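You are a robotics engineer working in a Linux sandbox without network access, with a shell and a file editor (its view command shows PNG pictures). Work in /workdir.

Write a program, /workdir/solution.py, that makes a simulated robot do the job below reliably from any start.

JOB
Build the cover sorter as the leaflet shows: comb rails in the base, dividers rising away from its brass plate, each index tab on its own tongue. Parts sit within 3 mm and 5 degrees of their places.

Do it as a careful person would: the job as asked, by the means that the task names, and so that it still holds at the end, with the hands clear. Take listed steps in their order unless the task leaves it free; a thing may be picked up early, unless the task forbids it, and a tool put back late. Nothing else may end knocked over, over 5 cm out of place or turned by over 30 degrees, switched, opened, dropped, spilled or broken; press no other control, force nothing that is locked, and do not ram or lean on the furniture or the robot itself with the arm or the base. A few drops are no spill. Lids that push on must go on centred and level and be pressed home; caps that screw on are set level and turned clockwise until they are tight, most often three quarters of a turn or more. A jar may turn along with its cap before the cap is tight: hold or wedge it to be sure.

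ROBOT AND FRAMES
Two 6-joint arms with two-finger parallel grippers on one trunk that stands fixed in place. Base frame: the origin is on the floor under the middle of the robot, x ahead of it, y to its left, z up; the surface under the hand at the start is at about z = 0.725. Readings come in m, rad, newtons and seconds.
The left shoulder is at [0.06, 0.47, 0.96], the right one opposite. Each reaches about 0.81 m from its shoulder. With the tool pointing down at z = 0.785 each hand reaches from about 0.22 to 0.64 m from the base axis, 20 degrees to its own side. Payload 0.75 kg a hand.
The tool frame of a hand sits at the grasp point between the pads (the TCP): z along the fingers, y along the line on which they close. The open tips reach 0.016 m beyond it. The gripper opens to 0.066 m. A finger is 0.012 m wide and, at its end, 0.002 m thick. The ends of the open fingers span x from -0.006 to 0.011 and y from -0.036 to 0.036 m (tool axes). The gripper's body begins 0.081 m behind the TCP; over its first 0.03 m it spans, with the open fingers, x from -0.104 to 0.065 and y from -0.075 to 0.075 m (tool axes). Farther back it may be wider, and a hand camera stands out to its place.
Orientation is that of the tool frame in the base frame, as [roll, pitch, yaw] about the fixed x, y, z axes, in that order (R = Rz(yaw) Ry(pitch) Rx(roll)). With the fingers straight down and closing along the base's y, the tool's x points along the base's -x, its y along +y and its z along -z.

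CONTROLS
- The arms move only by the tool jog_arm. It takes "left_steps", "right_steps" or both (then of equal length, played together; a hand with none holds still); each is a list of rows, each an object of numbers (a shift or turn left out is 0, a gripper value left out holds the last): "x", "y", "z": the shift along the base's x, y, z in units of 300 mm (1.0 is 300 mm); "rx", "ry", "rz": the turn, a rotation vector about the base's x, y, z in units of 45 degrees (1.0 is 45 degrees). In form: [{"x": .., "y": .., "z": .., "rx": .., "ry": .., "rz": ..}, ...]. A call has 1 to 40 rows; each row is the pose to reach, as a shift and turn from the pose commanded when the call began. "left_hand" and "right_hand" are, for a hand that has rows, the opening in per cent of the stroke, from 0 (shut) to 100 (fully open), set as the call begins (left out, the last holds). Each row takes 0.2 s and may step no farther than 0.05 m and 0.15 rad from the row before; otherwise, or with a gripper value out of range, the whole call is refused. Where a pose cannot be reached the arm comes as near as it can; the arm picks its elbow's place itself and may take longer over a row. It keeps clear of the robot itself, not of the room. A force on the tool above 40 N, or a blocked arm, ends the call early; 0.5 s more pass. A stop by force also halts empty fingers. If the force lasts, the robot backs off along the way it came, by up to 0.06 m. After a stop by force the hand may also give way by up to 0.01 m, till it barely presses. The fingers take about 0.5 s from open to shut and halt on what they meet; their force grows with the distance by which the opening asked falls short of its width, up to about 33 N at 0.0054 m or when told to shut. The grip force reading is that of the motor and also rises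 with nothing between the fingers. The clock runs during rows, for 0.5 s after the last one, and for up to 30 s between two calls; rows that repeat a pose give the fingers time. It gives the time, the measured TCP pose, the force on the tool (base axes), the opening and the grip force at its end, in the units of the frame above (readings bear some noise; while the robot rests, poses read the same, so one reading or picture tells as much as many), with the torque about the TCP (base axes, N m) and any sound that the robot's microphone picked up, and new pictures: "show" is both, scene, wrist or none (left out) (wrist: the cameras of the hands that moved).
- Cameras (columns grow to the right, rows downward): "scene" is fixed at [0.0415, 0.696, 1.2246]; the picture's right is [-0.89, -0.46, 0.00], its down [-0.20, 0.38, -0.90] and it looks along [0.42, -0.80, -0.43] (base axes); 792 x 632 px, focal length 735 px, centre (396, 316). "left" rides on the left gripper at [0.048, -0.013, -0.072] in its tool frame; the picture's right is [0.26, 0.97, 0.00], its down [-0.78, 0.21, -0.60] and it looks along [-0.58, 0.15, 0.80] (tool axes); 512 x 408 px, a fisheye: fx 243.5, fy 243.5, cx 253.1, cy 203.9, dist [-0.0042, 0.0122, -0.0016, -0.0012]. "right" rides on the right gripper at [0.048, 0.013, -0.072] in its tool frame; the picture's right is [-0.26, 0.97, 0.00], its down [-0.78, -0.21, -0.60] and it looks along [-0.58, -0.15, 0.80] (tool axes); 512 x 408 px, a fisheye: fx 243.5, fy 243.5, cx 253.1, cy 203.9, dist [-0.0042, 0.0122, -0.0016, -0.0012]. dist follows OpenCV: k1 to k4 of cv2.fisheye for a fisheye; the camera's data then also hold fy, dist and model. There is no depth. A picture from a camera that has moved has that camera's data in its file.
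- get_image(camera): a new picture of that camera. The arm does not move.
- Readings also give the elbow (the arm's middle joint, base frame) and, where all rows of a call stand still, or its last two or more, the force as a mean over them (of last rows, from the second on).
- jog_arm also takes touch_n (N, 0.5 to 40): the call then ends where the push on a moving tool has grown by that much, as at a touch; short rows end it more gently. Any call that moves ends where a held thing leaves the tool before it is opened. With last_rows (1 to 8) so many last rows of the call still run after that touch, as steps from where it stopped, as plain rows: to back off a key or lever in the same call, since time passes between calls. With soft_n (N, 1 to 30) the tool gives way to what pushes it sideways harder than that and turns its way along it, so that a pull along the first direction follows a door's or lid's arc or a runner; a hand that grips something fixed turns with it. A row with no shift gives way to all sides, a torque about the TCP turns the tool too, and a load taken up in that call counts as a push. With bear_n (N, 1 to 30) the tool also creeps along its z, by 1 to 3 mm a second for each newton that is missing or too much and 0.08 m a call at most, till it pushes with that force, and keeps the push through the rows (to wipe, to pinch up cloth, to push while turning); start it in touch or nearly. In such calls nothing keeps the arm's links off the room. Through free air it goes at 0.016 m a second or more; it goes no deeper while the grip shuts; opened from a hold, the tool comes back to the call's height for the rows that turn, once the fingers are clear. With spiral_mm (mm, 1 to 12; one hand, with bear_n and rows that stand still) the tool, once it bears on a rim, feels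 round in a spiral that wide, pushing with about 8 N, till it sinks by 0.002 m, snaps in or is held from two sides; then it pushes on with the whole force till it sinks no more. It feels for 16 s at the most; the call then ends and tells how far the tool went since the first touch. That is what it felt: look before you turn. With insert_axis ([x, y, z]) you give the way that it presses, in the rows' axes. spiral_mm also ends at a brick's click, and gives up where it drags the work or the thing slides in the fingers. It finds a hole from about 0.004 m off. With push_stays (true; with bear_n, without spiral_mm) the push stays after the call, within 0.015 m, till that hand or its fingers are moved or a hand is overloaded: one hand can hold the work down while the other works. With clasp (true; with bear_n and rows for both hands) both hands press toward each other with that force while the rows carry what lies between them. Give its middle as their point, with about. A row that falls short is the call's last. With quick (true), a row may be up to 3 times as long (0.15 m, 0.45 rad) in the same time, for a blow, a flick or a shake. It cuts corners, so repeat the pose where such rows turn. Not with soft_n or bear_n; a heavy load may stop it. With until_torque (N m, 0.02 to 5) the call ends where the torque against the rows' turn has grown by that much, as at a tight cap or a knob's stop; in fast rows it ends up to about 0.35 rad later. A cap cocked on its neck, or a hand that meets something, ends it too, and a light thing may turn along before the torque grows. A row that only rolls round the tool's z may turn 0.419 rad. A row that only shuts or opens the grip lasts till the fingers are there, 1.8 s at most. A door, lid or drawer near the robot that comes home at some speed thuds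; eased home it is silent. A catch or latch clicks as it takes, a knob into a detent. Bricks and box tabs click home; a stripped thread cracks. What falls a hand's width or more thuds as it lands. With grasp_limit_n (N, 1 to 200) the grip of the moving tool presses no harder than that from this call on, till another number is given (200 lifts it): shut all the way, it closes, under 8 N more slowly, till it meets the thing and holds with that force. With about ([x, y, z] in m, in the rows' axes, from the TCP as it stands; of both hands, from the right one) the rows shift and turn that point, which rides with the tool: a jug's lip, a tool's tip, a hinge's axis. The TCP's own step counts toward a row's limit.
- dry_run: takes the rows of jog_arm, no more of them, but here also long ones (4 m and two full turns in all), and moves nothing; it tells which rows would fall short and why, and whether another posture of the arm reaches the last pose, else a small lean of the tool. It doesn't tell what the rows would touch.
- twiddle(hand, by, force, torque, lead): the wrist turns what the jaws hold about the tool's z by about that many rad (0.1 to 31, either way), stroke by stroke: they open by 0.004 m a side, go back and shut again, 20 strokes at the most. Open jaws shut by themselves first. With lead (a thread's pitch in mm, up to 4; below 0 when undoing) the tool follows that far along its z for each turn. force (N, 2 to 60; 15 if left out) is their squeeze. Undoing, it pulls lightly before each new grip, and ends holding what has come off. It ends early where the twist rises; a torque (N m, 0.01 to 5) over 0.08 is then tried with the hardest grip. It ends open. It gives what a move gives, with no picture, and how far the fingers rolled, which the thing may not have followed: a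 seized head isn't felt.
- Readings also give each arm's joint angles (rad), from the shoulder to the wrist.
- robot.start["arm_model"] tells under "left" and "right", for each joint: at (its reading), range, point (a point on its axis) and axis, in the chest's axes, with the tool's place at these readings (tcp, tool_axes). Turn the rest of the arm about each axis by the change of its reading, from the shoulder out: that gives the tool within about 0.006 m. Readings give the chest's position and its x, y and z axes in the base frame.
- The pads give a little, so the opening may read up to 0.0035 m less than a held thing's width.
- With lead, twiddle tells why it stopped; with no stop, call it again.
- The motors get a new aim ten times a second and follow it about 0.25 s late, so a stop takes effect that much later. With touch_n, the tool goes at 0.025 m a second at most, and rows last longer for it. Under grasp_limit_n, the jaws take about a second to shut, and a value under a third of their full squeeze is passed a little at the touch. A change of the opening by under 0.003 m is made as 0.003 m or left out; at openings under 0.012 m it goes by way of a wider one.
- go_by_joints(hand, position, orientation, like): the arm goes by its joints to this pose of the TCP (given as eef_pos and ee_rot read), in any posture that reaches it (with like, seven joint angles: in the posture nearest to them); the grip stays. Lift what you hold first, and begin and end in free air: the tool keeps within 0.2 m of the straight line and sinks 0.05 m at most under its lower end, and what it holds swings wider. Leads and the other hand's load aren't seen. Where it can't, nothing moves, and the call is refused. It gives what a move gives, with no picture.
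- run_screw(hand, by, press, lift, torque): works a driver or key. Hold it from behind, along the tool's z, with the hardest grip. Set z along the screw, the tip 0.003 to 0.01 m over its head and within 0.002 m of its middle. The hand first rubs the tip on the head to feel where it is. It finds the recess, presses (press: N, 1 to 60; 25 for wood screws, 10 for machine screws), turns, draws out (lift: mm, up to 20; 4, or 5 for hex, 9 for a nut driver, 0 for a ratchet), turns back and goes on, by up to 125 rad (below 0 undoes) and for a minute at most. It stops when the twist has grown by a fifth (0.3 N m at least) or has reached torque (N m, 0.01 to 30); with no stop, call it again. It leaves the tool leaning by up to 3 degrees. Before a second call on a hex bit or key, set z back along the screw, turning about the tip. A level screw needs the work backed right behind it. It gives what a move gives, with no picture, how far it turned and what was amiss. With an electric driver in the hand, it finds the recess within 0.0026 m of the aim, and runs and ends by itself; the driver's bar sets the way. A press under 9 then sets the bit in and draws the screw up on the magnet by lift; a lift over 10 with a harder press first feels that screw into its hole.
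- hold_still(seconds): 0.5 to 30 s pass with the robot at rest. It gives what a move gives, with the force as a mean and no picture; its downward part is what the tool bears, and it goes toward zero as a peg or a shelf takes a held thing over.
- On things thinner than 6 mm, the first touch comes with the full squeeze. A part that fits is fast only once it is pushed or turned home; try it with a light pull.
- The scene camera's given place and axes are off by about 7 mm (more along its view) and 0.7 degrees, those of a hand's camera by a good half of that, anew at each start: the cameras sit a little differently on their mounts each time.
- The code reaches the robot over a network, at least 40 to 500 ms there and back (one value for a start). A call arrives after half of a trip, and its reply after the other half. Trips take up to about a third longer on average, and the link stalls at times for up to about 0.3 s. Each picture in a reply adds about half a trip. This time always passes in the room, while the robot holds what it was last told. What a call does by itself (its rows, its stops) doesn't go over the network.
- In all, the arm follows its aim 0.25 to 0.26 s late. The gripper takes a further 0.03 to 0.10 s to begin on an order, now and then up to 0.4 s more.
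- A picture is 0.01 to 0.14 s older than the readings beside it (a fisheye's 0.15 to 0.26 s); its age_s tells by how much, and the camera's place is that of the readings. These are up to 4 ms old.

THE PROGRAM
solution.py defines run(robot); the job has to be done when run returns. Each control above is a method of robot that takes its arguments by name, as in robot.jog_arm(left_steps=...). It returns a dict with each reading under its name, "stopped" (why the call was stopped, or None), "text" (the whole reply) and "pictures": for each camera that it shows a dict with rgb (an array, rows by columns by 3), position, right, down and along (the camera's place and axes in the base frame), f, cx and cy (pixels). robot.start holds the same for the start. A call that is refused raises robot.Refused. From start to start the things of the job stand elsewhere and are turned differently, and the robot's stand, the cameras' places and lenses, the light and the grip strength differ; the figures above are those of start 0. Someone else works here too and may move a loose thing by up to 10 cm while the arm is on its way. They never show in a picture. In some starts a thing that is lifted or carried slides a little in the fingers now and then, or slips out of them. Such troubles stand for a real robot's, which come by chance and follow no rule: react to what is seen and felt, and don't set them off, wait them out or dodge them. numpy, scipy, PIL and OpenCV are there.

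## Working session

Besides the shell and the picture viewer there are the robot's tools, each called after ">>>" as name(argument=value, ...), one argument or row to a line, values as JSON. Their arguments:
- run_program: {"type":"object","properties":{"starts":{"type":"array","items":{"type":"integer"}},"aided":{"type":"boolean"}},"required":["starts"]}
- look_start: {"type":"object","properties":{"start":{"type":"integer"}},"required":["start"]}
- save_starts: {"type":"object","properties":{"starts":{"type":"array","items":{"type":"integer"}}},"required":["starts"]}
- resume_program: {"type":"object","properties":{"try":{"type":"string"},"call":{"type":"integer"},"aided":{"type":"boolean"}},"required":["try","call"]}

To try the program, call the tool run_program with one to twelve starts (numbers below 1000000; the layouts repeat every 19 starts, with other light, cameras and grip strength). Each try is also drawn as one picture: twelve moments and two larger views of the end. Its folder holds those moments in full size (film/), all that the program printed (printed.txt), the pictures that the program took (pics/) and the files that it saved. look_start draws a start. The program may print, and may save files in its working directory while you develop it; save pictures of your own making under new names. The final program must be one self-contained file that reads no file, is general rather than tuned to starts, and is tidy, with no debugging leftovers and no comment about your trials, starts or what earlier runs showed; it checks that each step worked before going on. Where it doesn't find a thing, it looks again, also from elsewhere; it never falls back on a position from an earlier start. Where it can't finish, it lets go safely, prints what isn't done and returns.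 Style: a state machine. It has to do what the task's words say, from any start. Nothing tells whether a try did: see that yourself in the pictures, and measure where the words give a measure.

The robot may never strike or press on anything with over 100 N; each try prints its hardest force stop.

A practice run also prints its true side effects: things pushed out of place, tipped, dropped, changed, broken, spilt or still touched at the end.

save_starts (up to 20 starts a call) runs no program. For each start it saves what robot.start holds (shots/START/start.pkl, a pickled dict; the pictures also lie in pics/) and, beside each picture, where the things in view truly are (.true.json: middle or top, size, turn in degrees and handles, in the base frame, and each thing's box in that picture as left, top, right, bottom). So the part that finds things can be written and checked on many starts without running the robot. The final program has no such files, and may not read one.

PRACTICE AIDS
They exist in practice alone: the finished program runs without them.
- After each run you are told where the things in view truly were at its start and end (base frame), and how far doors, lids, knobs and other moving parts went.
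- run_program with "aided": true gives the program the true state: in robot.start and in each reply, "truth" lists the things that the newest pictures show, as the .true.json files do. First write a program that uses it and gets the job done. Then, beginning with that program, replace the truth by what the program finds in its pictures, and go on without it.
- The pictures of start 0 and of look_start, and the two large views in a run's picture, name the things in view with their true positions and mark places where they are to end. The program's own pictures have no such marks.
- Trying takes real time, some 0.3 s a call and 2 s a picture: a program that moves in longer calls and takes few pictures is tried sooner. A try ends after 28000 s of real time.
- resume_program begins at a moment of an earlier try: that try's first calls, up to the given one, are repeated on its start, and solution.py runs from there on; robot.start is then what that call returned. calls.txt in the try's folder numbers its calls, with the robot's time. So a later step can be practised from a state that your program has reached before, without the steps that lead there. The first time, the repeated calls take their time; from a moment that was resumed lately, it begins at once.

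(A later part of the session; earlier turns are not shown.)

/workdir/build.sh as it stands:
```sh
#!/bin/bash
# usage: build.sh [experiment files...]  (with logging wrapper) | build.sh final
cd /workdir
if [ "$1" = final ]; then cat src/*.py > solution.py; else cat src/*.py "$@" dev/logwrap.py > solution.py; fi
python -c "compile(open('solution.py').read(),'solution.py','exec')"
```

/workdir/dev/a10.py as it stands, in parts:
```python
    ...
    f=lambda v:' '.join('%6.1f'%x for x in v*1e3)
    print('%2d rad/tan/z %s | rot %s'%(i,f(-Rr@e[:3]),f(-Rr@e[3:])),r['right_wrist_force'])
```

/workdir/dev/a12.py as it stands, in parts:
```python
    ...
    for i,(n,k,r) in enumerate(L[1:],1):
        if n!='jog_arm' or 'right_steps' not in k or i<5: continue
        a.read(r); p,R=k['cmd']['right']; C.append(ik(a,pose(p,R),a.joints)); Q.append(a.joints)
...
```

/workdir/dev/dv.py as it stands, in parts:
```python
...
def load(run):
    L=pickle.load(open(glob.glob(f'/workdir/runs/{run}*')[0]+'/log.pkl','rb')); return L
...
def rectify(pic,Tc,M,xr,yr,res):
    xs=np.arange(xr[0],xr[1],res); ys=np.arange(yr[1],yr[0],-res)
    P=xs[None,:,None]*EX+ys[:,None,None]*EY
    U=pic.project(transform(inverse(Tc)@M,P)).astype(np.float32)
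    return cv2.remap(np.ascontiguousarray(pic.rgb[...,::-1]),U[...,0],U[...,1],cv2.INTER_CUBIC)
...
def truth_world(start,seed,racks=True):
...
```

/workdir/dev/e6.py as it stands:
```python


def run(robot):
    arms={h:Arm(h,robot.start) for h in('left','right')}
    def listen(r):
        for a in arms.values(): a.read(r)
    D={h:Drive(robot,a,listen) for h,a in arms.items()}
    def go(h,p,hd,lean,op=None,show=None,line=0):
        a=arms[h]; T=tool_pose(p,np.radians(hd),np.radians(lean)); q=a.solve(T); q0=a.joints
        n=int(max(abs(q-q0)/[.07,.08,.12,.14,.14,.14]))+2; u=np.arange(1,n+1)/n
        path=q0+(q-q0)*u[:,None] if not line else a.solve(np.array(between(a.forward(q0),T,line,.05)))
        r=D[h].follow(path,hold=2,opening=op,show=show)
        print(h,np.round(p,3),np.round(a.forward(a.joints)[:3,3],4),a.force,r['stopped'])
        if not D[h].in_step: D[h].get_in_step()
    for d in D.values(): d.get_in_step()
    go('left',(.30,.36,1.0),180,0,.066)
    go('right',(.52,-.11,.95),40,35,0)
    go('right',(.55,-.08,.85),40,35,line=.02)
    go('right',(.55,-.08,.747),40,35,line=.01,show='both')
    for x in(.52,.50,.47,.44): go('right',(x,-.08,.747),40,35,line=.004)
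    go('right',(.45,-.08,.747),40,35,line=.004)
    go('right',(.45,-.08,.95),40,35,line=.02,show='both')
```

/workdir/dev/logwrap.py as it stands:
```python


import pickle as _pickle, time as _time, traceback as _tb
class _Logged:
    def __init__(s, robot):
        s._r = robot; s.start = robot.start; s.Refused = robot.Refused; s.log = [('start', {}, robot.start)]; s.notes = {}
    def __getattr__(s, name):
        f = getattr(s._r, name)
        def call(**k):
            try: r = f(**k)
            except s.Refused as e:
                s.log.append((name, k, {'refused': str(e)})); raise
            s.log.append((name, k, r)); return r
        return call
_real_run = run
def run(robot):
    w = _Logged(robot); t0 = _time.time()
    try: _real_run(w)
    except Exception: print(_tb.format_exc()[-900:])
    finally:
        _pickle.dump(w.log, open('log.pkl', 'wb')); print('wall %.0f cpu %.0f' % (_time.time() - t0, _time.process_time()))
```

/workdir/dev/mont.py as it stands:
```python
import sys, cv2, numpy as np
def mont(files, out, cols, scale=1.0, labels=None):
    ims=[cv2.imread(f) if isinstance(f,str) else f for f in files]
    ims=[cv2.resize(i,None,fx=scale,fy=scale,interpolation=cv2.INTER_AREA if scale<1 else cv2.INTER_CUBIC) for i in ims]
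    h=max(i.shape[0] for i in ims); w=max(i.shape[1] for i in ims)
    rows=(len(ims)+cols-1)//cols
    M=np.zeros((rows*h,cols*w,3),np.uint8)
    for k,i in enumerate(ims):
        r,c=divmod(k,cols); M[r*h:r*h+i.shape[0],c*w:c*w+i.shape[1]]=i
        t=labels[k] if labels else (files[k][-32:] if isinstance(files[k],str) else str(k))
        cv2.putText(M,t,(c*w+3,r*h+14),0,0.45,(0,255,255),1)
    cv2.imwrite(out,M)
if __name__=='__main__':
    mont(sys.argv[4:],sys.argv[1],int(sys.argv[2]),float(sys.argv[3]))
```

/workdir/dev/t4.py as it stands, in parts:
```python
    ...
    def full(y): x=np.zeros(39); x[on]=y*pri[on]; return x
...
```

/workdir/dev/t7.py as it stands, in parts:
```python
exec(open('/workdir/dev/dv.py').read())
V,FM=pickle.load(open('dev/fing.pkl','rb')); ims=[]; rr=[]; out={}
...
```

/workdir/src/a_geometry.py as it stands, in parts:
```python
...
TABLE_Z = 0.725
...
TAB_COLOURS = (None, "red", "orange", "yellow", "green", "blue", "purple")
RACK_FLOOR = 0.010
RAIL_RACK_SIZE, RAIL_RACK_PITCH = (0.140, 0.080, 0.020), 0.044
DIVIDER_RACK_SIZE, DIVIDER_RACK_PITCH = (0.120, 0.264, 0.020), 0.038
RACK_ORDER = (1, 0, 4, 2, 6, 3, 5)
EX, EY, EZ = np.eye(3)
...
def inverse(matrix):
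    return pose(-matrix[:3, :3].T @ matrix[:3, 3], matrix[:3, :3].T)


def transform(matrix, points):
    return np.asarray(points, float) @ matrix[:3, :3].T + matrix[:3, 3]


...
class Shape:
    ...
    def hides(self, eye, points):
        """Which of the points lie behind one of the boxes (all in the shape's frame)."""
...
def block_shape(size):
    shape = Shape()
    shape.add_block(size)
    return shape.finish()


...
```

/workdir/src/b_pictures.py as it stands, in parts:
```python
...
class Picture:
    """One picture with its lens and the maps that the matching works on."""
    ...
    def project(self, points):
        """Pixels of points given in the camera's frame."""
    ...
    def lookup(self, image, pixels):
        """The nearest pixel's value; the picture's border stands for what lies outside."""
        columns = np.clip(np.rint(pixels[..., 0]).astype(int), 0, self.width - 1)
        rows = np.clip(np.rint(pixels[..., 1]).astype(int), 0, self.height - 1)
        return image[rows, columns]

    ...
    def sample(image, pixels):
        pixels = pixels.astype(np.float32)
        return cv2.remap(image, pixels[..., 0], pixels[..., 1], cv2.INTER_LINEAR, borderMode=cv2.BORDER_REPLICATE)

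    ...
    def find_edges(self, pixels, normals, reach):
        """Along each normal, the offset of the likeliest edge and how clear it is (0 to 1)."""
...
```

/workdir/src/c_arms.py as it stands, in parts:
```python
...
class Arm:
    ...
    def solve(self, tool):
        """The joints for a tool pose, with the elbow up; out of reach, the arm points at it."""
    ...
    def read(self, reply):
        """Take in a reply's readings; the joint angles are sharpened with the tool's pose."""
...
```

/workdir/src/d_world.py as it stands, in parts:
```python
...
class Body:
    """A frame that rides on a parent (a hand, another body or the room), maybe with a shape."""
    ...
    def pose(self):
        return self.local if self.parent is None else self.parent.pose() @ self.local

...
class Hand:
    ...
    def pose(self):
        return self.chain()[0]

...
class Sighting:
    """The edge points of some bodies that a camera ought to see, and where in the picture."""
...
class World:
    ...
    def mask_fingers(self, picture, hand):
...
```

View /workdir/runs/009_start0/film.png

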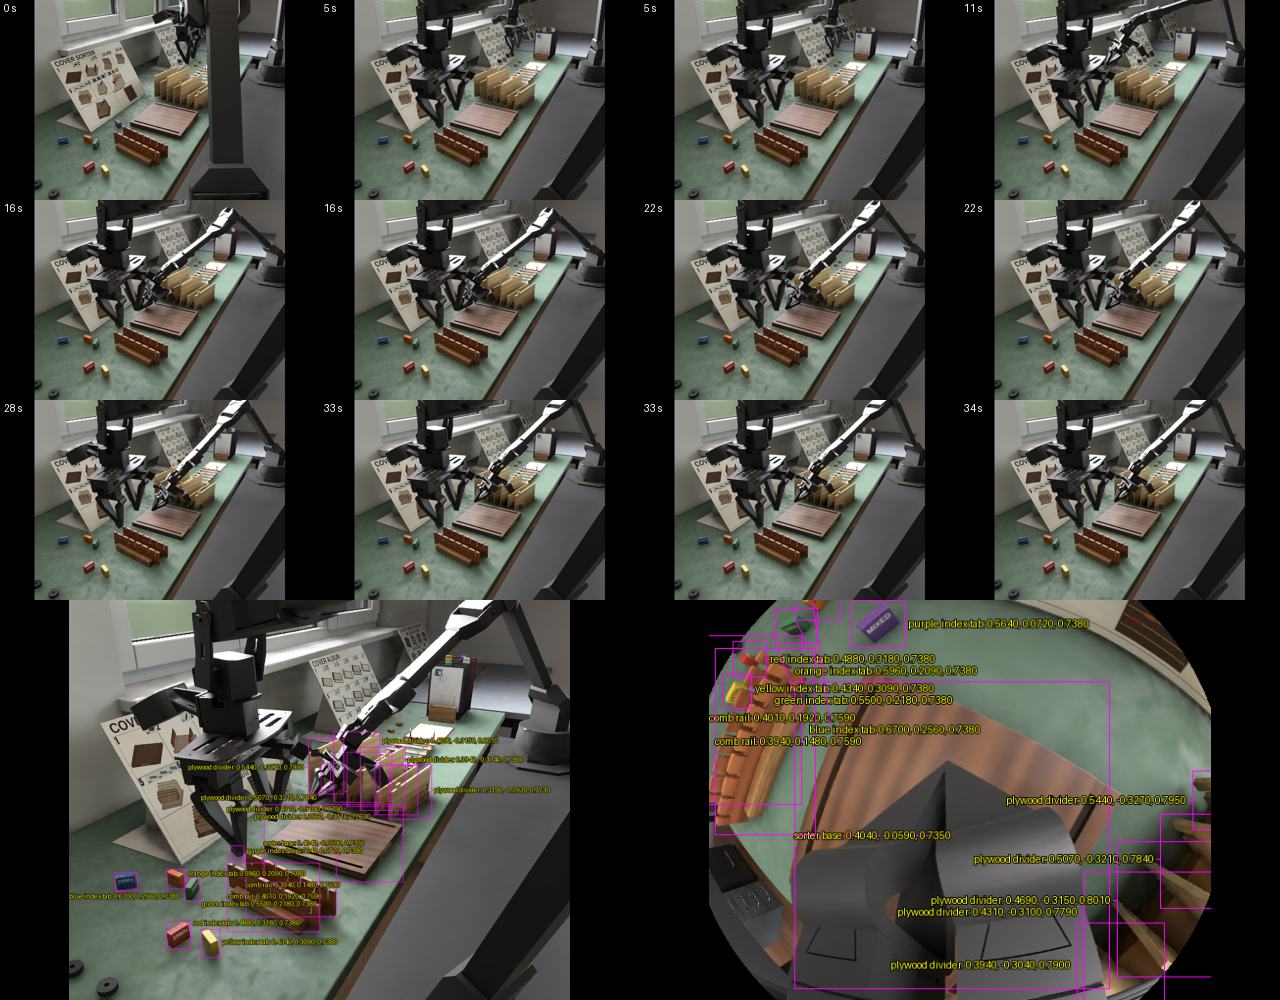

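```bash
cd /workdir; python - <<'E'
exec(open('dev/dv.py').read())
L=load('009')
for n,k,r in L[1:]:
    print(n,len(k.get('right_steps',[])),r['right_eef_pos'],r['right_ee_rot'],r['right_wrist_force'],r['right_joint angles'],r['text'][:r['text'].find('clock')][:200].replace('\n',' '))
E
```

```text
go_by_joints 0 [0.4067, -0.3436, 0.9817] [-3.136, -0.009, -3.14] [0.6, 0.1, 0.7] [0.351, 0.07, 0.0, 1.751, -0.002, 1.332, 0.347] 
go_by_joints 0 [0.4065, -0.3434, 0.9817] [-3.138, -0.009, -3.14] [-0.1, 0.0, 0.4] [0.351, 0.07, 0.0, 1.751, 0.0, 1.333, 0.347] 
jog_arm 0 [0.4068, -0.3433, 0.9821] [-3.14, -0.009, -3.14] [-0.9, 0.2, -0.9] [0.351, 0.068, 0.0, 1.749, 0.0, 1.333, 0.347] 
jog_arm 23 [0.5209, -0.1106, 0.9501] [-3.14, -0.613, 0.706] [-2.5, -2.0, -0.1] [0.651, 0.449, 0.0, 1.429, 0.056, 0.651, 3.051] 
jog_arm 8 [0.5515, -0.0806, 0.8492] [3.14, -0.611, 0.712] [-3.4, -2.4, 0.0] [0.661, 0.724, 0.0, 1.304, 0.056, 0.504, 3.051] 
jog_arm 13 [0.549, -0.0794, 0.7471] [-3.133, -0.611, 0.691] [-2.5, -2.1, 0.7] [0.667, 0.918, 0.0, 1.312, 0.077, 0.3, 3.047] 
jog_arm 10 [0.5272, -0.0829, 0.7522] [3.14, -0.63, 0.712] [7.8, 1.4, -1.3] [0.688, 0.852, 0.0, 1.445, 0.061, 0.215, 3.061] 
jog_arm 10 [0.5136, -0.0845, 0.7567] [-3.131, -0.64, 0.705] [8.4, 1.3, 0.6] [0.7, 0.81, 0.0, 1.52, 0.072, 0.169, 3.067] 
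go_by_joints 0 [0.5133, -0.0845, 0.7568] [-3.129, -0.64, 0.703] [0.3, -0.4, 0.4] [0.7, 0.81, 0.0, 1.522, 0.079, 0.169, 3.061] 
jog_arm 14 [0.4973, -0.0831, 0.7606] [-3.115, -0.651, 0.698] [3.9, 1.5, 0.1] [0.721, 0.773, 0.0, 1.59, 0.096, 0.127, 3.063] 
go_by_joints 0 [0.497, -0.0819, 0.7613] [-3.115, -0.653, 0.701] [0.6, 0.9, -1.2] [0.721, 0.773, 0.0, 1.59, 0.11, 0.124, 3.047] 
jog_arm 17 [0.4793, -0.0811, 0.7607] [-3.112, -0.658, 0.71] [4.8, 2.5, -0.1] [0.745, 0.745, 0.0, 1.656, 0.108, 0.082, 3.061] 
go_by_joints 0 [0.4792, -0.0806, 0.7612] [-3.109, -0.66, 0.707] [1.6, 0.9, -1.3] [0.745, 0.745, 0.0, 1.656, 0.117, 0.079, 3.056] 
jog_arm 11 [0.4728, -0.0812, 0.7607] [-3.105, -0.656, 0.707] [2.8, 2.3, 0.7] [0.752, 0.735, 0.0, 1.679, 0.131, 0.07, 3.047] 
go_by_joints 0 [0.472, -0.0805, 0.7608] [-3.105, -0.656, 0.714] [0.1, 0.1, -0.4] [0.752, 0.735, 0.0, 1.679, 0.185, 0.072, 2.986] 
jog_arm 12 [0.4655, -0.0814, 0.8053] [-3.103, -0.639, 0.726] [2.1, 2.1, -2.4] [0.757, 0.62, 0.0, 1.7, 0.105, 0.182, 3.063] 
go_by_joints 0 [0.4659, -0.081, 0.806] [-3.101, -0.644, 0.723] [1.2, -0.1, 0.6] [0.757, 0.618, 0.0, 1.702, 0.11, 0.178, 3.06] 
```

```bash
cd /workdir; sed -i 's/,40,35/,220,-14/g; s/\.747/.744/g' dev/e6.py; sed -i "s/(.52,-.11,.95)/(.50,-.11,.95)/; s/(.55,-.08,.85)/(.545,-.07,.85)/; s/(.55,-.08,.744)/(.545,-.07,.744)/; s/(x,-.08/(x,-.065/; s/(.45,-.08/(.44,-.065/g; s/.47,.44)/.47,.425)/" dev/e6.py; tail -9 dev/e6.py; ./build.sh dev/e6.py
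```

```text
        if not D[h].in_step: D[h].get_in_step()
    for d in D.values(): d.get_in_step()
    go('left',(.30,.36,1.0),180,0,.066)
    go('right',(.50,-.11,.95),220,-14,0)
    go('right',(.545,-.07,.85),220,-14,line=.02)
    go('right',(.545,-.07,.744),220,-14,line=.01,show='both')
    for x in(.52,.50,.47,.425): go('right',(x,-.065,.744),220,-14,line=.004)
    go('right',(.44,-.065,.744),220,-14,line=.004)
    go('right',(.44,-.065,.95),220,-14,line=.02,show='both')
```

>>> run_program(
  starts=[0],
  aided=true,
)

```text
start 0: the program ran to its end; ended at 32 s after 12 calls; force stops 0; side effects: none; picture: runs/010_start0/film.png
truly, at the start (base frame, m): sorter base middle [0.415, -0.059, 0.735], turned -89.0 degrees; comb rail middle [0.401, 0.192, 0.759], turned -9.0 degrees; comb rail middle [0.394, 0.148, 0.759], turned -9.0 degrees; plywood divider middle [0.357, -0.297, 0.763], turned -99.0 degrees; plywood divider middle [0.32, -0.29, 0.773], turned -99.0 degrees; red index tab middle [0.488, 0.318, 0.738], turned -101.0 degrees; plywood divider middle [0.432, -0.309, 0.779], turned -99.0 degrees; orange index tab middle [0.596, 0.209, 0.738], turned -3.0 degrees; plywood divider middle [0.507, -0.321, 0.784], turned -99.0 degrees; yellow index tab middle [0.434, 0.309, 0.738], turned -25.0 degrees; plywood divider middle [0.395, -0.303, 0.79], turned -99.0 degrees; green index tab middle [0.55, 0.218, 0.738], turned 109.0 degrees; plywood divider middle [0.545, -0.327, 0.795], turned -99.0 degrees; blue index tab middle [0.67, 0.256, 0.738], turned -137.0 degrees; plywood divider middle [0.47, -0.315, 0.801], turned -99.0 degrees; purple index tab middle [0.564, 0.072, 0.738], turned 156.0 degrees
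truly, at the end (base frame, m): sorter base middle [0.324, -0.055, 0.735], turned -92.0 degrees; comb rail middle [0.401, 0.192, 0.759], turned -9.0 degrees; comb rail middle [0.394, 0.148, 0.759], turned -9.0 degrees; plywood divider middle [0.357, -0.297, 0.763], turned -99.0 degrees; plywood divider middle [0.32, -0.29, 0.773], turned -99.0 degrees; red index tab middle [0.488, 0.318, 0.738], turned -101.0 degrees; plywood divider middle [0.432, -0.309, 0.779], turned -99.0 degrees; orange index tab middle [0.596, 0.209, 0.738], turned -3.0 degrees; plywood divider middle [0.507, -0.321, 0.784], turned -99.0 degrees; yellow index tab middle [0.434, 0.309, 0.738], turned -25.0 degrees; plywood divider middle [0.395, -0.303, 0.79], turned -99.0 degrees; green index tab middle [0.55, 0.218, 0.738], turned 109.0 degrees; plywood divider middle [0.545, -0.327, 0.795], turned -99.0 degrees; blue index tab middle [0.67, 0.256, 0.738], turned -137.0 degrees; plywood divider middle [0.47, -0.315, 0.801], turned -99.0 degrees; purple index tab middle [0.564, 0.072, 0.738], turned 156.0 degrees
left [0.3  0.36 1.  ] [0.2999 0.3588 0.9993] [ 2.7 -2.5  1.8] None
right [ 0.5  -0.11  0.95] [ 0.4994 -0.1103  0.9507] [-3.6 -3.3 -1.6] None
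right [ 0.545 -0.07   0.85 ] [ 0.5462 -0.0702  0.8491] [-5.6 -4.3 -1. ] None
right [ 0.545 -0.07   0.744] [ 0.5457 -0.0704  0.7437] [-1.9 -1.6  1.1] None
right [ 0.52  -0.065  0.744] [ 0.5282 -0.0706  0.7482] [ 7.6  0.9 -1.1] None
right [ 0.5   -0.065  0.744] [ 0.5109 -0.0701  0.7521] [8.7 1.2 0.6] None
right [ 0.47  -0.065  0.744] [ 0.4835 -0.0699  0.7556] [9.8 1.1 2.3] None
right [ 0.425 -0.065  0.744] [ 0.4411 -0.0679  0.7585] [10.8  2.2  4.7] None
right [ 0.44  -0.065  0.744] [ 0.4445 -0.062   0.753 ] [-1.1 -3.1  7.7] None
right [ 0.44  -0.065  0.95 ] [ 0.438  -0.0633  0.9477] [ 0.   0.4 -2.6] None
wall 38 cpu 1
```

```bash
cd /workdir
cat > dev/t8.py <<'E'
exec(open('/workdir/dev/dv.py').read())
K=pickle.load(open('dev/k008.pkl','rb')); ims=[];lab=[]
for seed in (1,7,9,13):
    L=pickle.load(open(f'runs/008_start{seed}/log.pkl','rb')); k=K[seed]
    for col in TAB_COLOURS[1:]:
        M=k['B'][col]
        for s in(-1,1):
            best=None
            for i,c,Tc,op in k['keep']:
                e=transform(inverse(M),Tc[:3,3]); sc=s*e[1]/np.linalg.norm(e)**2
                pic=Picture(L[i][2]['pictures'][c]); u=pic.project(transform(inverse(Tc),M[:3,3]))
                if pic.lookup(pic.usable,u) and u[1]<250 and (best is None or sc>best[0]): best=(sc,pic,Tc)
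            F=M@pose((0,s*.006,0),np.array([-s*EX,EZ,s*EY]).T)
            ims.append(rectify(best[1],best[2],F,(-.022,.022),(-.005,.031),.0003)); lab.append(f'{seed}{col[:3]}{s:+d} {best[0]:.1f}')
mont(ims,'dev/m1.png',12,1,lab)
E
OMP_NUM_THREADS=1 python dev/t8.py
```

```text
(no output)
```

View /workdir/dev/m1.png

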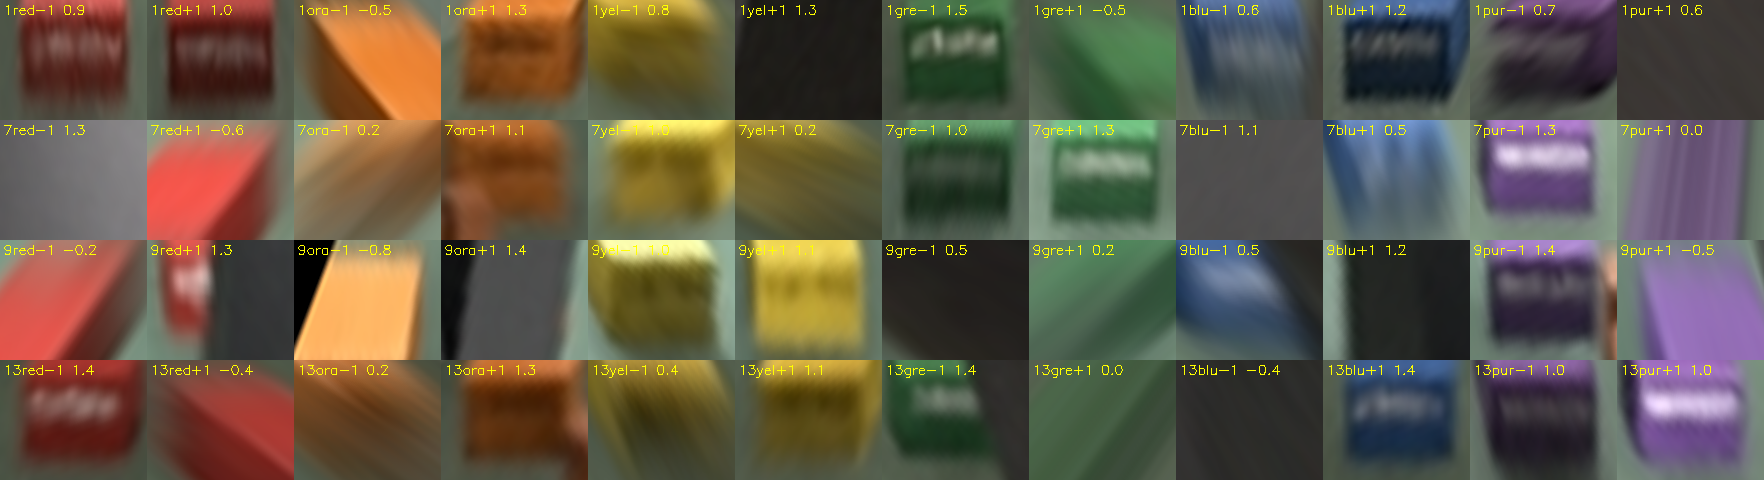

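```bash
cd /workdir; cat > dev/t8.py <<'E'
exec(open('/workdir/dev/dv.py').read())
K=pickle.load(open('dev/k008.pkl','rb')); ims=[];lab=[]
for seed in (7,13):
    L=pickle.load(open(f'runs/008_start{seed}/log.pkl','rb')); k=K[seed]
    for nm,size,idx in(('rrack',RAIL_RACK_SIZE,(3,4,5,6)),('drack',DIVIDER_RACK_SIZE,(2,10,11,14))):
        M=k['B'][nm]
        for j in idx:
            i,c,Tc,op=k['keep'][j]; pic=Picture(L[i][2]['pictures'][c])
            R=.16 if nm=='drack' else .12; res=2*R/460
            im=rectify(pic,Tc,M@pose((0,0,.02)),(-R,R),(-R,R),res)
            for sx in(-1,1):
                for sy in(-1,1): cv2.circle(im,(int((R+sx*size[0]/2)/res),int((R+sy*size[1]/2)/res)),2,(255,255,0),-1)
            ims.append(im); lab.append(f'{seed} {nm} {j} {np.round(transform(inverse(M),Tc[:3,3]),2)}')
mont(ims,'dev/m1.png',4,.9,lab)
E
OMP_NUM_THREADS=1 python dev/t8.py
```

```text
(no output)
```

View /workdir/dev/m1.png

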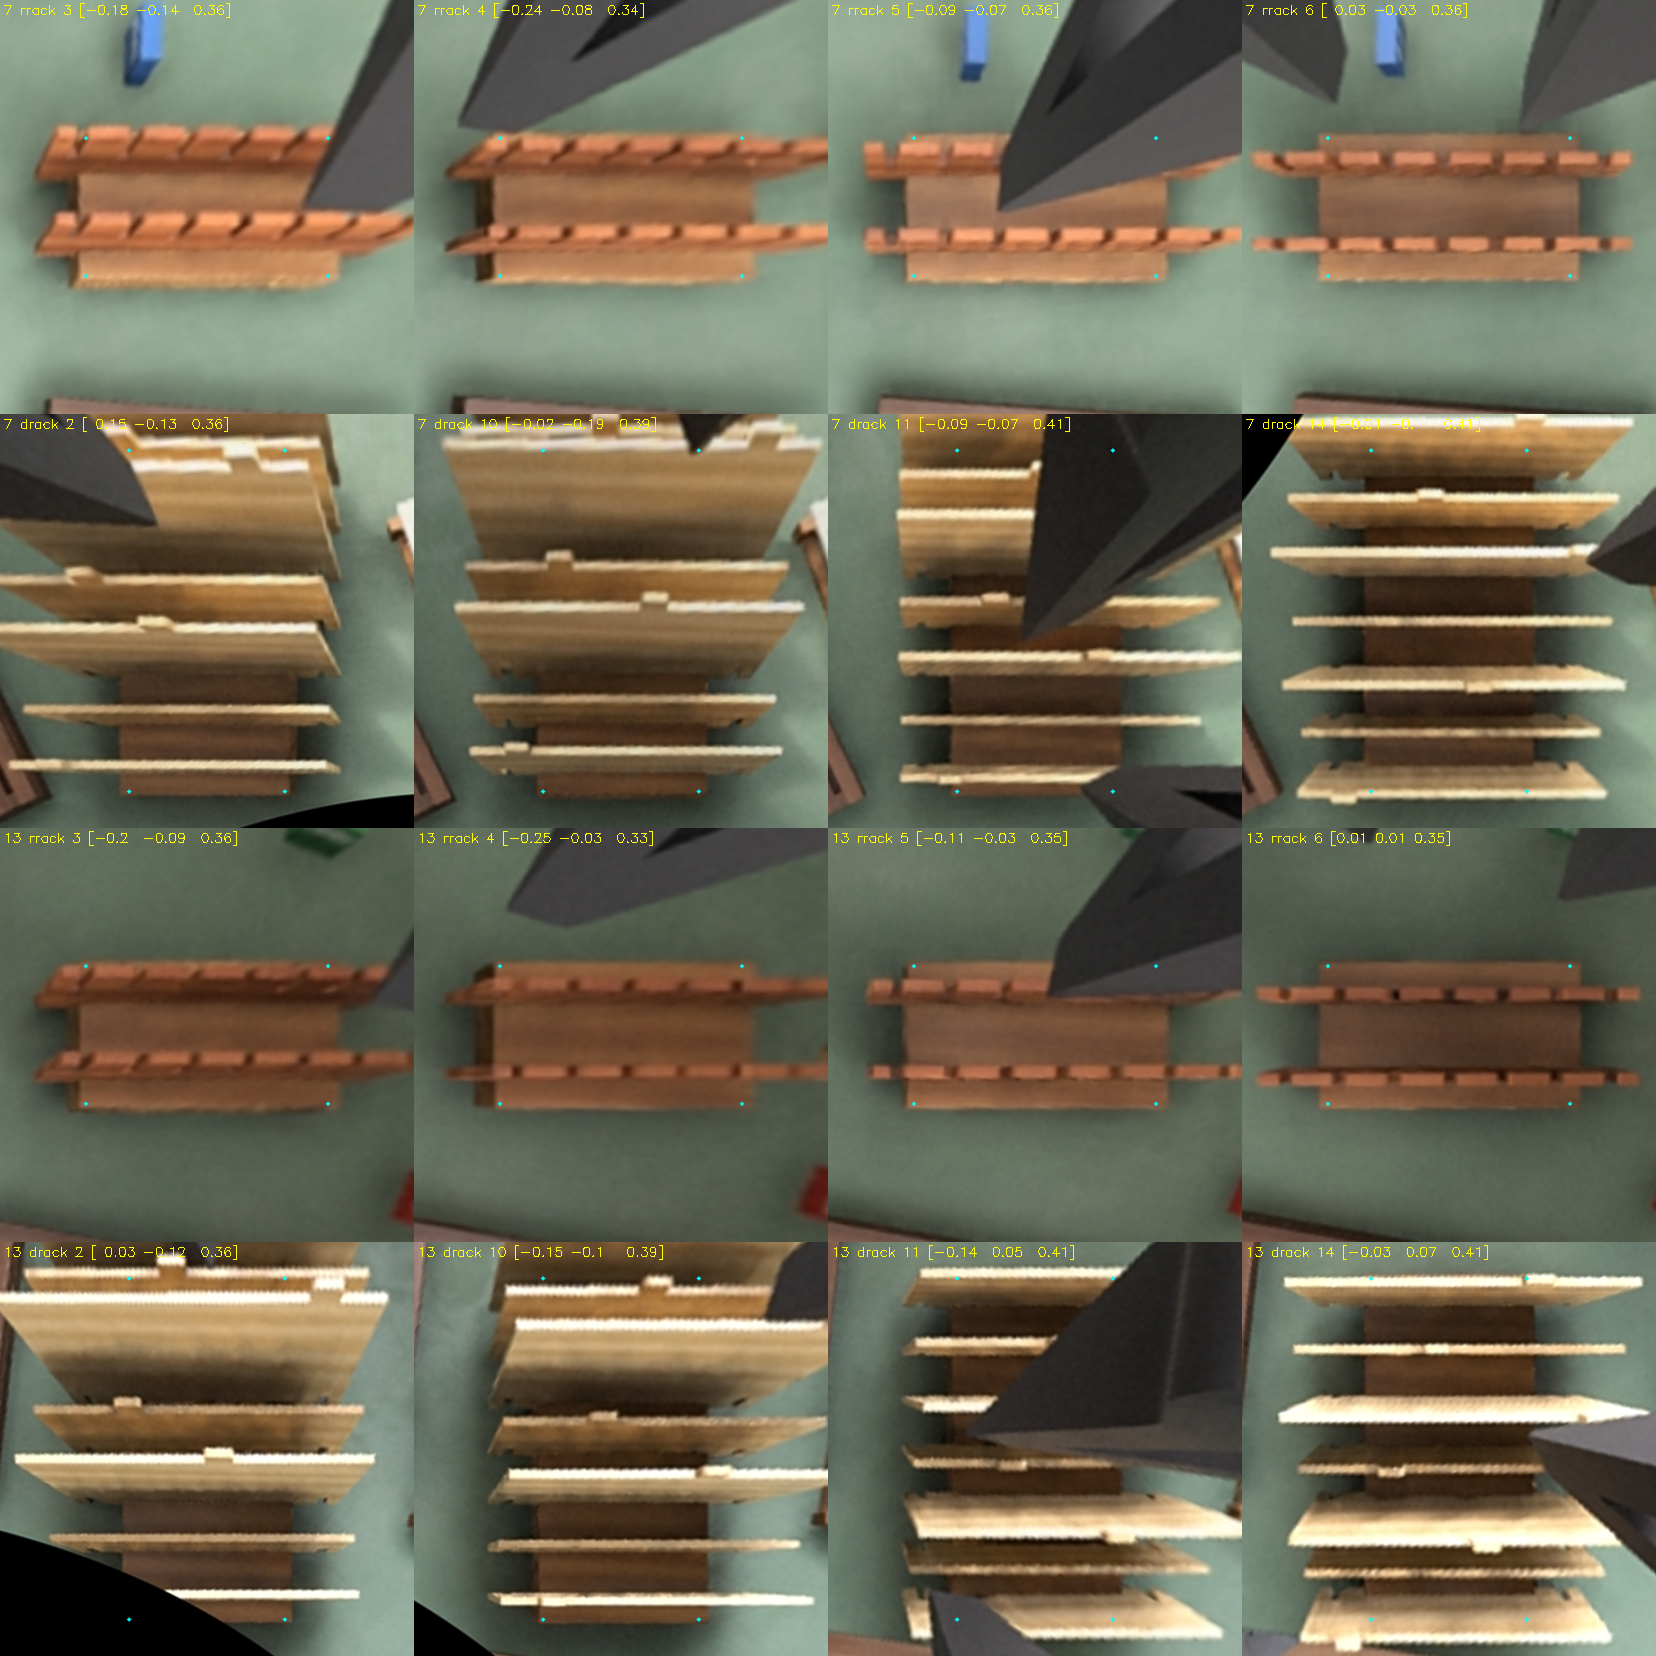

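```bash
cd /workdir; cat > dev/t8.py <<'E'
exec(open('/workdir/dev/dv.py').read())
K=pickle.load(open('dev/k008.pkl','rb'))
data=[]
for seed in (1,3,5,7,9,10,11,13):
    L=pickle.load(open(f'runs/008_start{seed}/log.pkl','rb')); k=K[seed]
    arms,w,B=truth_world(L[0][2],seed)
    for i,c,Tc,op in k['keep']:
        pic=Picture(L[i][2]['pictures'][c]); arms[c].opening=op; w.mask_fingers(pic,w.hands[c]); data.append((k,pic,Tc))
mk=lambda n,s,M:Body(n,s,M,None,None)
for nm,size,parts in(('rrack',np.array([.15,.084,.021]),['rail0','rail1']),('drack',np.array([.13,.268,.021]),[f'd{r}' for r in range(7)])):
  for it in range(3):
    sh=block_shape(size); J=[];y=[];W=[]
    for k,pic,Tc in data:
        M=k['B'][nm]; b=mk(nm,sh,M)
        s=Sighting(pic,mk('c',None,Tc),[b],[mk(p,B[p].shape,k['B'][p]) for p in parts])
        if len(s.pixels)<12: continue
        off,cl=pic.find_edges(s.pixels,s.normals,2)
        g=(s.wrenches[:,:3]@M[:3,:3])*s.local/size*(np.abs(s.local_directions)<.5)
        J.append(g);y.append(off);W.append(cl)
    J,y,W=map(np.concatenate,(J,y,W)); d=np.zeros(3)
    for _ in range(5):
        ww=W/(1+((y-J@d)/.7)**2)**2; d=np.linalg.solve(J.T@(ww[:,None]*J),J.T@(ww*y))
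    size=size+d; print(nm,size*1e3,len(y),np.median(abs(y)))
for p in ['rail0','rail1']+[f'd{r}' for r in RACK_ORDER]:
    X=np.array([(inverse(K[s]['B']['rrack' if 'rail' in p else 'drack'])@K[s]['B'][p])[:3,3] for s in K]); print(p,X.mean(0)*1e3,X.std(0)*1e3)
E
OMP_NUM_THREADS=1 python dev/t8.py
```

```text
rrack [150.0948  83.9929  21.4822] 4297 0.26913096010684967
rrack [150.0758  83.9907  21.4759] 4315 0.25314050912857056
rrack [150.0788  83.9884  21.4773] 4315 0.2510213106870651
drack [129.6499 267.9582  23.3922] 2865 0.4285878390073776
drack [129.6551 267.9439  23.445 ] 2876 0.2932927832007408
drack [129.6448 267.949   23.4439] 2876 0.293935626745224
rail0 [ -0.22   -21.9797   9.9273] [0.2281 0.1763 0.0328]
rail1 [-0.2177 22.1565 10.0313] [0.203  0.1869 0.0525]
d1 [   0.1659 -114.0679   10.0192] [0.1612 0.2233 0.0429]
d0 [  0.1435 -76.0699  10.0156] [0.1346 0.2235 0.0333]
d4 [  0.1214 -37.9764  10.0724] [0.1652 0.2084 0.0365]
d2 [ 0.1553  0.0149 10.0026] [0.1747 0.1847 0.0219]
d6 [ 0.1364 38.0283 10.0159] [0.1813 0.1447 0.0537]
d3 [ 0.2109 76.0605  9.9949] [0.1573 0.1713 0.0333]
d5 [  0.1886 114.1892   9.9892] [0.1665 0.177  0.0395]
```

```bash
cd /workdir; sed -i 's/(0.140, 0.080, 0.020), 0.044/(0.150, 0.084, 0.022), 0.044/; s/(0.120, 0.264, 0.020), 0.038/(0.130, 0.268, 0.024), 0.038/' src/a_geometry.py
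cat > dev/t8.py <<'E'
exec(open('/workdir/dev/dv.py').read())
K=pickle.load(open('dev/k008.pkl','rb')); ims=[];lab=[]
for seed in (1,3,5,9,10,11,16,17,18):
    L=pickle.load(open(f'runs/008_start{seed}/log.pkl','rb')); k=K[seed]
    arms,w,B=truth_world(L[0][2],seed)
    ys,xs=np.meshgrid(np.arange(.75,-.75,-.0025),np.arange(.95,.15,-.0025)); P=np.dstack([xs,ys,xs*0+TABLE_Z])
    best=np.full(xs.shape,-9.);out=np.zeros(xs.shape+(3,),np.uint8)
    for i,c,Tc,op in k['keep']:
        pic=Picture(L[i][2]['pictures'][c]); arms[c].opening=op; w.mask_fingers(pic,w.hands[c])
        U=pic.project(transform(inverse(Tc),P)); col=pic.sample(pic.smooth,U); ok=pic.lookup(pic.usable,U)>0
        g=np.minimum((col[...,1]-np.maximum(col[...,0],col[...,2]))/(col[...,1]+10),.06)*10-np.linalg.norm(P-Tc[:3,3],axis=2)
        m=ok&(g>best); best[m]=g[m]; out[m]=col[m][:,::-1]
    ims.append(out); lab.append(str(seed))
mont(ims,'dev/m1.png',3,1,lab)
E
OMP_NUM_THREADS=1 python dev/t8.py
```

```text
(no output)
```

View /workdir/dev/m1.png

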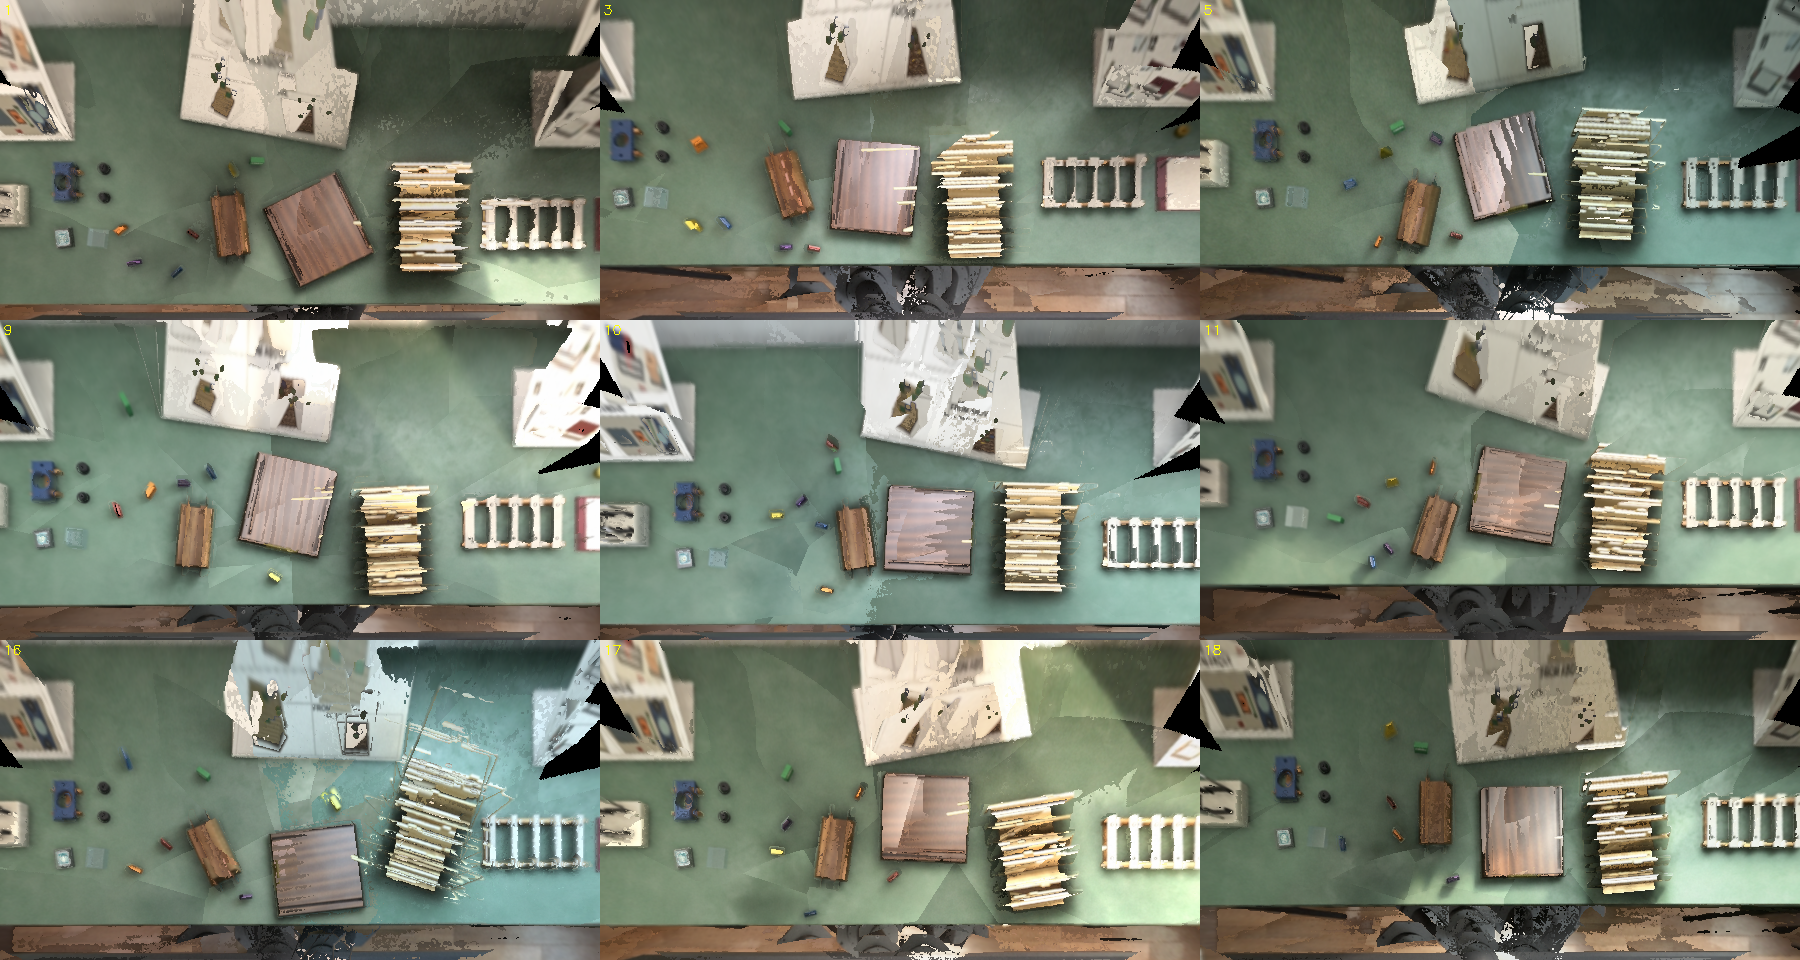

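```bash
cd /workdir
cat > dev/t8.py <<'E'
exec(open('/workdir/dev/dv.py').read())
K=pickle.load(open('dev/k008.pkl','rb')); S={}
mk=lambda n,s,M:Body(n,s,M,None,None)
rng=np.random.default_rng(0)
for seed in K:
    L=pickle.load(open(f'runs/008_start{seed}/log.pkl','rb')); k=K[seed]
    arms,w,B=truth_world(L[0][2],seed)
    for i,c,Tc,op in k['keep'][2:]:
        pic=Picture(L[i][2]['pictures'][c]); arms[c].opening=op; w.mask_fingers(pic,w.hands[c])
        lg=np.log(pic.smooth+8); ch=np.dstack([lg[...,0]-lg[...,1],lg[...,2]-lg[...,1],lg[...,1]])
        def vis(P,skip=None):
            U=pic.project(transform(inverse(Tc),P)); ok=pic.lookup(pic.usable,U)>0
            for n,b in B.items():
                if n==skip: continue
                I=inverse(k['B'][n]); ok&=~b.shape.hides(transform(I,Tc[:3,3]),transform(I,P))
            return pic.lookup(ch,U)[ok&(np.linalg.norm(P-Tc[:3,3],axis=1)<.5)]
        T=vis(np.c_[rng.uniform(.3,.58,600),rng.uniform(-.45,.42,600),np.full(600,TABLE_Z)])
        if len(T)<30: continue
        t=np.median(T,0); S.setdefault('tableabs',[]).append(t[None]); S.setdefault('table',[]).append(T[:10]-t)
        for n in TAB_COLOURS[1:]: S.setdefault(n,[]).append(vis(transform(k['B'][n],[(-.008,0,.02),(.008,0,.02),(0,0,.012)]),n)-t)
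        S.setdefault('base',[]).append(vis(transform(k['B']['base'],np.c_[rng.uniform(-.07,.07,(3,2)),np.full(3,.02)]),'base')-t)
        S.setdefault('rail',[]).append(vis(transform(k['B']['rail0'],[(.014,0,.04),(-.07,0,.04)]),'rail0')-t)
        S.setdefault('div',[]).append(vis(transform(k['B']['d6'],[(.014,0,.1),(-.07,0,.1)]),'d6')-t)
        if transform(inverse(k['B']['base']),Tc[:3,3])[1]<-.16: S.setdefault('brass',[]).append(vis(transform(k['B']['base'],[(-.02,-.111,.01),(.02,-.111,.01)]),'base')-t)
im=np.full((800,1000,3),255,np.uint8)
C=dict(red=(0,0,255),orange=(0,140,255),yellow=(0,220,220),green=(0,200,0),blue=(255,0,0),purple=(200,0,200),table=(90,110,60),base=(0,0,0),rail=(60,60,130),div=(170,190,200),brass=(255,255,0))
for n,v in S.items():
    v=np.concatenate(v); print(n,len(v),np.percentile(v,[5,50,95],axis=0).T.round(2).tolist())
    if n in C:
        for a,b,_ in v: cv2.circle(im,(int(400+a*350),int(350-b*280)),1,C[n],-1)
cv2.line(im,(400,0),(400,800),(0,0,0));cv2.line(im,(0,350),(1000,350),(0,0,0))
cv2.imwrite('dev/m1.png',im)
E
OMP_NUM_THREADS=1 python dev/t8.py
```

```text
tableabs 156 [[-0.27, -0.13, -0.07], [-0.19, -0.14, -0.09], [4.7, 4.92, 5.13]]
table 1560 [[-0.03, -0.0, 0.12], [-0.05, 0.0, 0.04], [-0.52, 0.0, 0.26]]
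red 182 [[0.67, 0.98, 1.13], [0.01, 0.05, 0.09], [-0.75, -0.39, -0.13]]
orange 164 [[0.46, 0.59, 0.69], [-0.76, -0.49, -0.34], [-0.47, 0.1, 0.3]]
yellow 171 [[0.14, 0.25, 0.32], [-1.09, -0.68, -0.28], [-0.34, 0.43, 0.57]]
green 142 [[-0.38, -0.33, -0.05], [-0.28, -0.24, -0.08], [-0.21, 0.11, 0.25]]
blue 160 [[-0.25, -0.17, -0.04], [0.34, 0.49, 0.54], [-0.34, -0.02, 0.14]]
purple 186 [[0.28, 0.44, 0.51], [0.35, 0.58, 0.65], [-0.56, -0.18, 0.23]]
base 220 [[0.25, 0.39, 0.46], [-0.1, -0.02, 0.1], [-0.33, -0.08, 0.28]]
rail 150 [[0.47, 0.57, 0.8], [-0.42, -0.21, -0.11], [-0.99, -0.13, 0.15]]
div 110 [[0.12, 0.3, 0.37], [-0.29, -0.21, 0.12], [-0.05, 0.29, 0.68]]
brass 54 [[0.14, 0.25, 0.29], [-0.58, -0.33, -0.17], [-0.9, -0.57, -0.2]]
```

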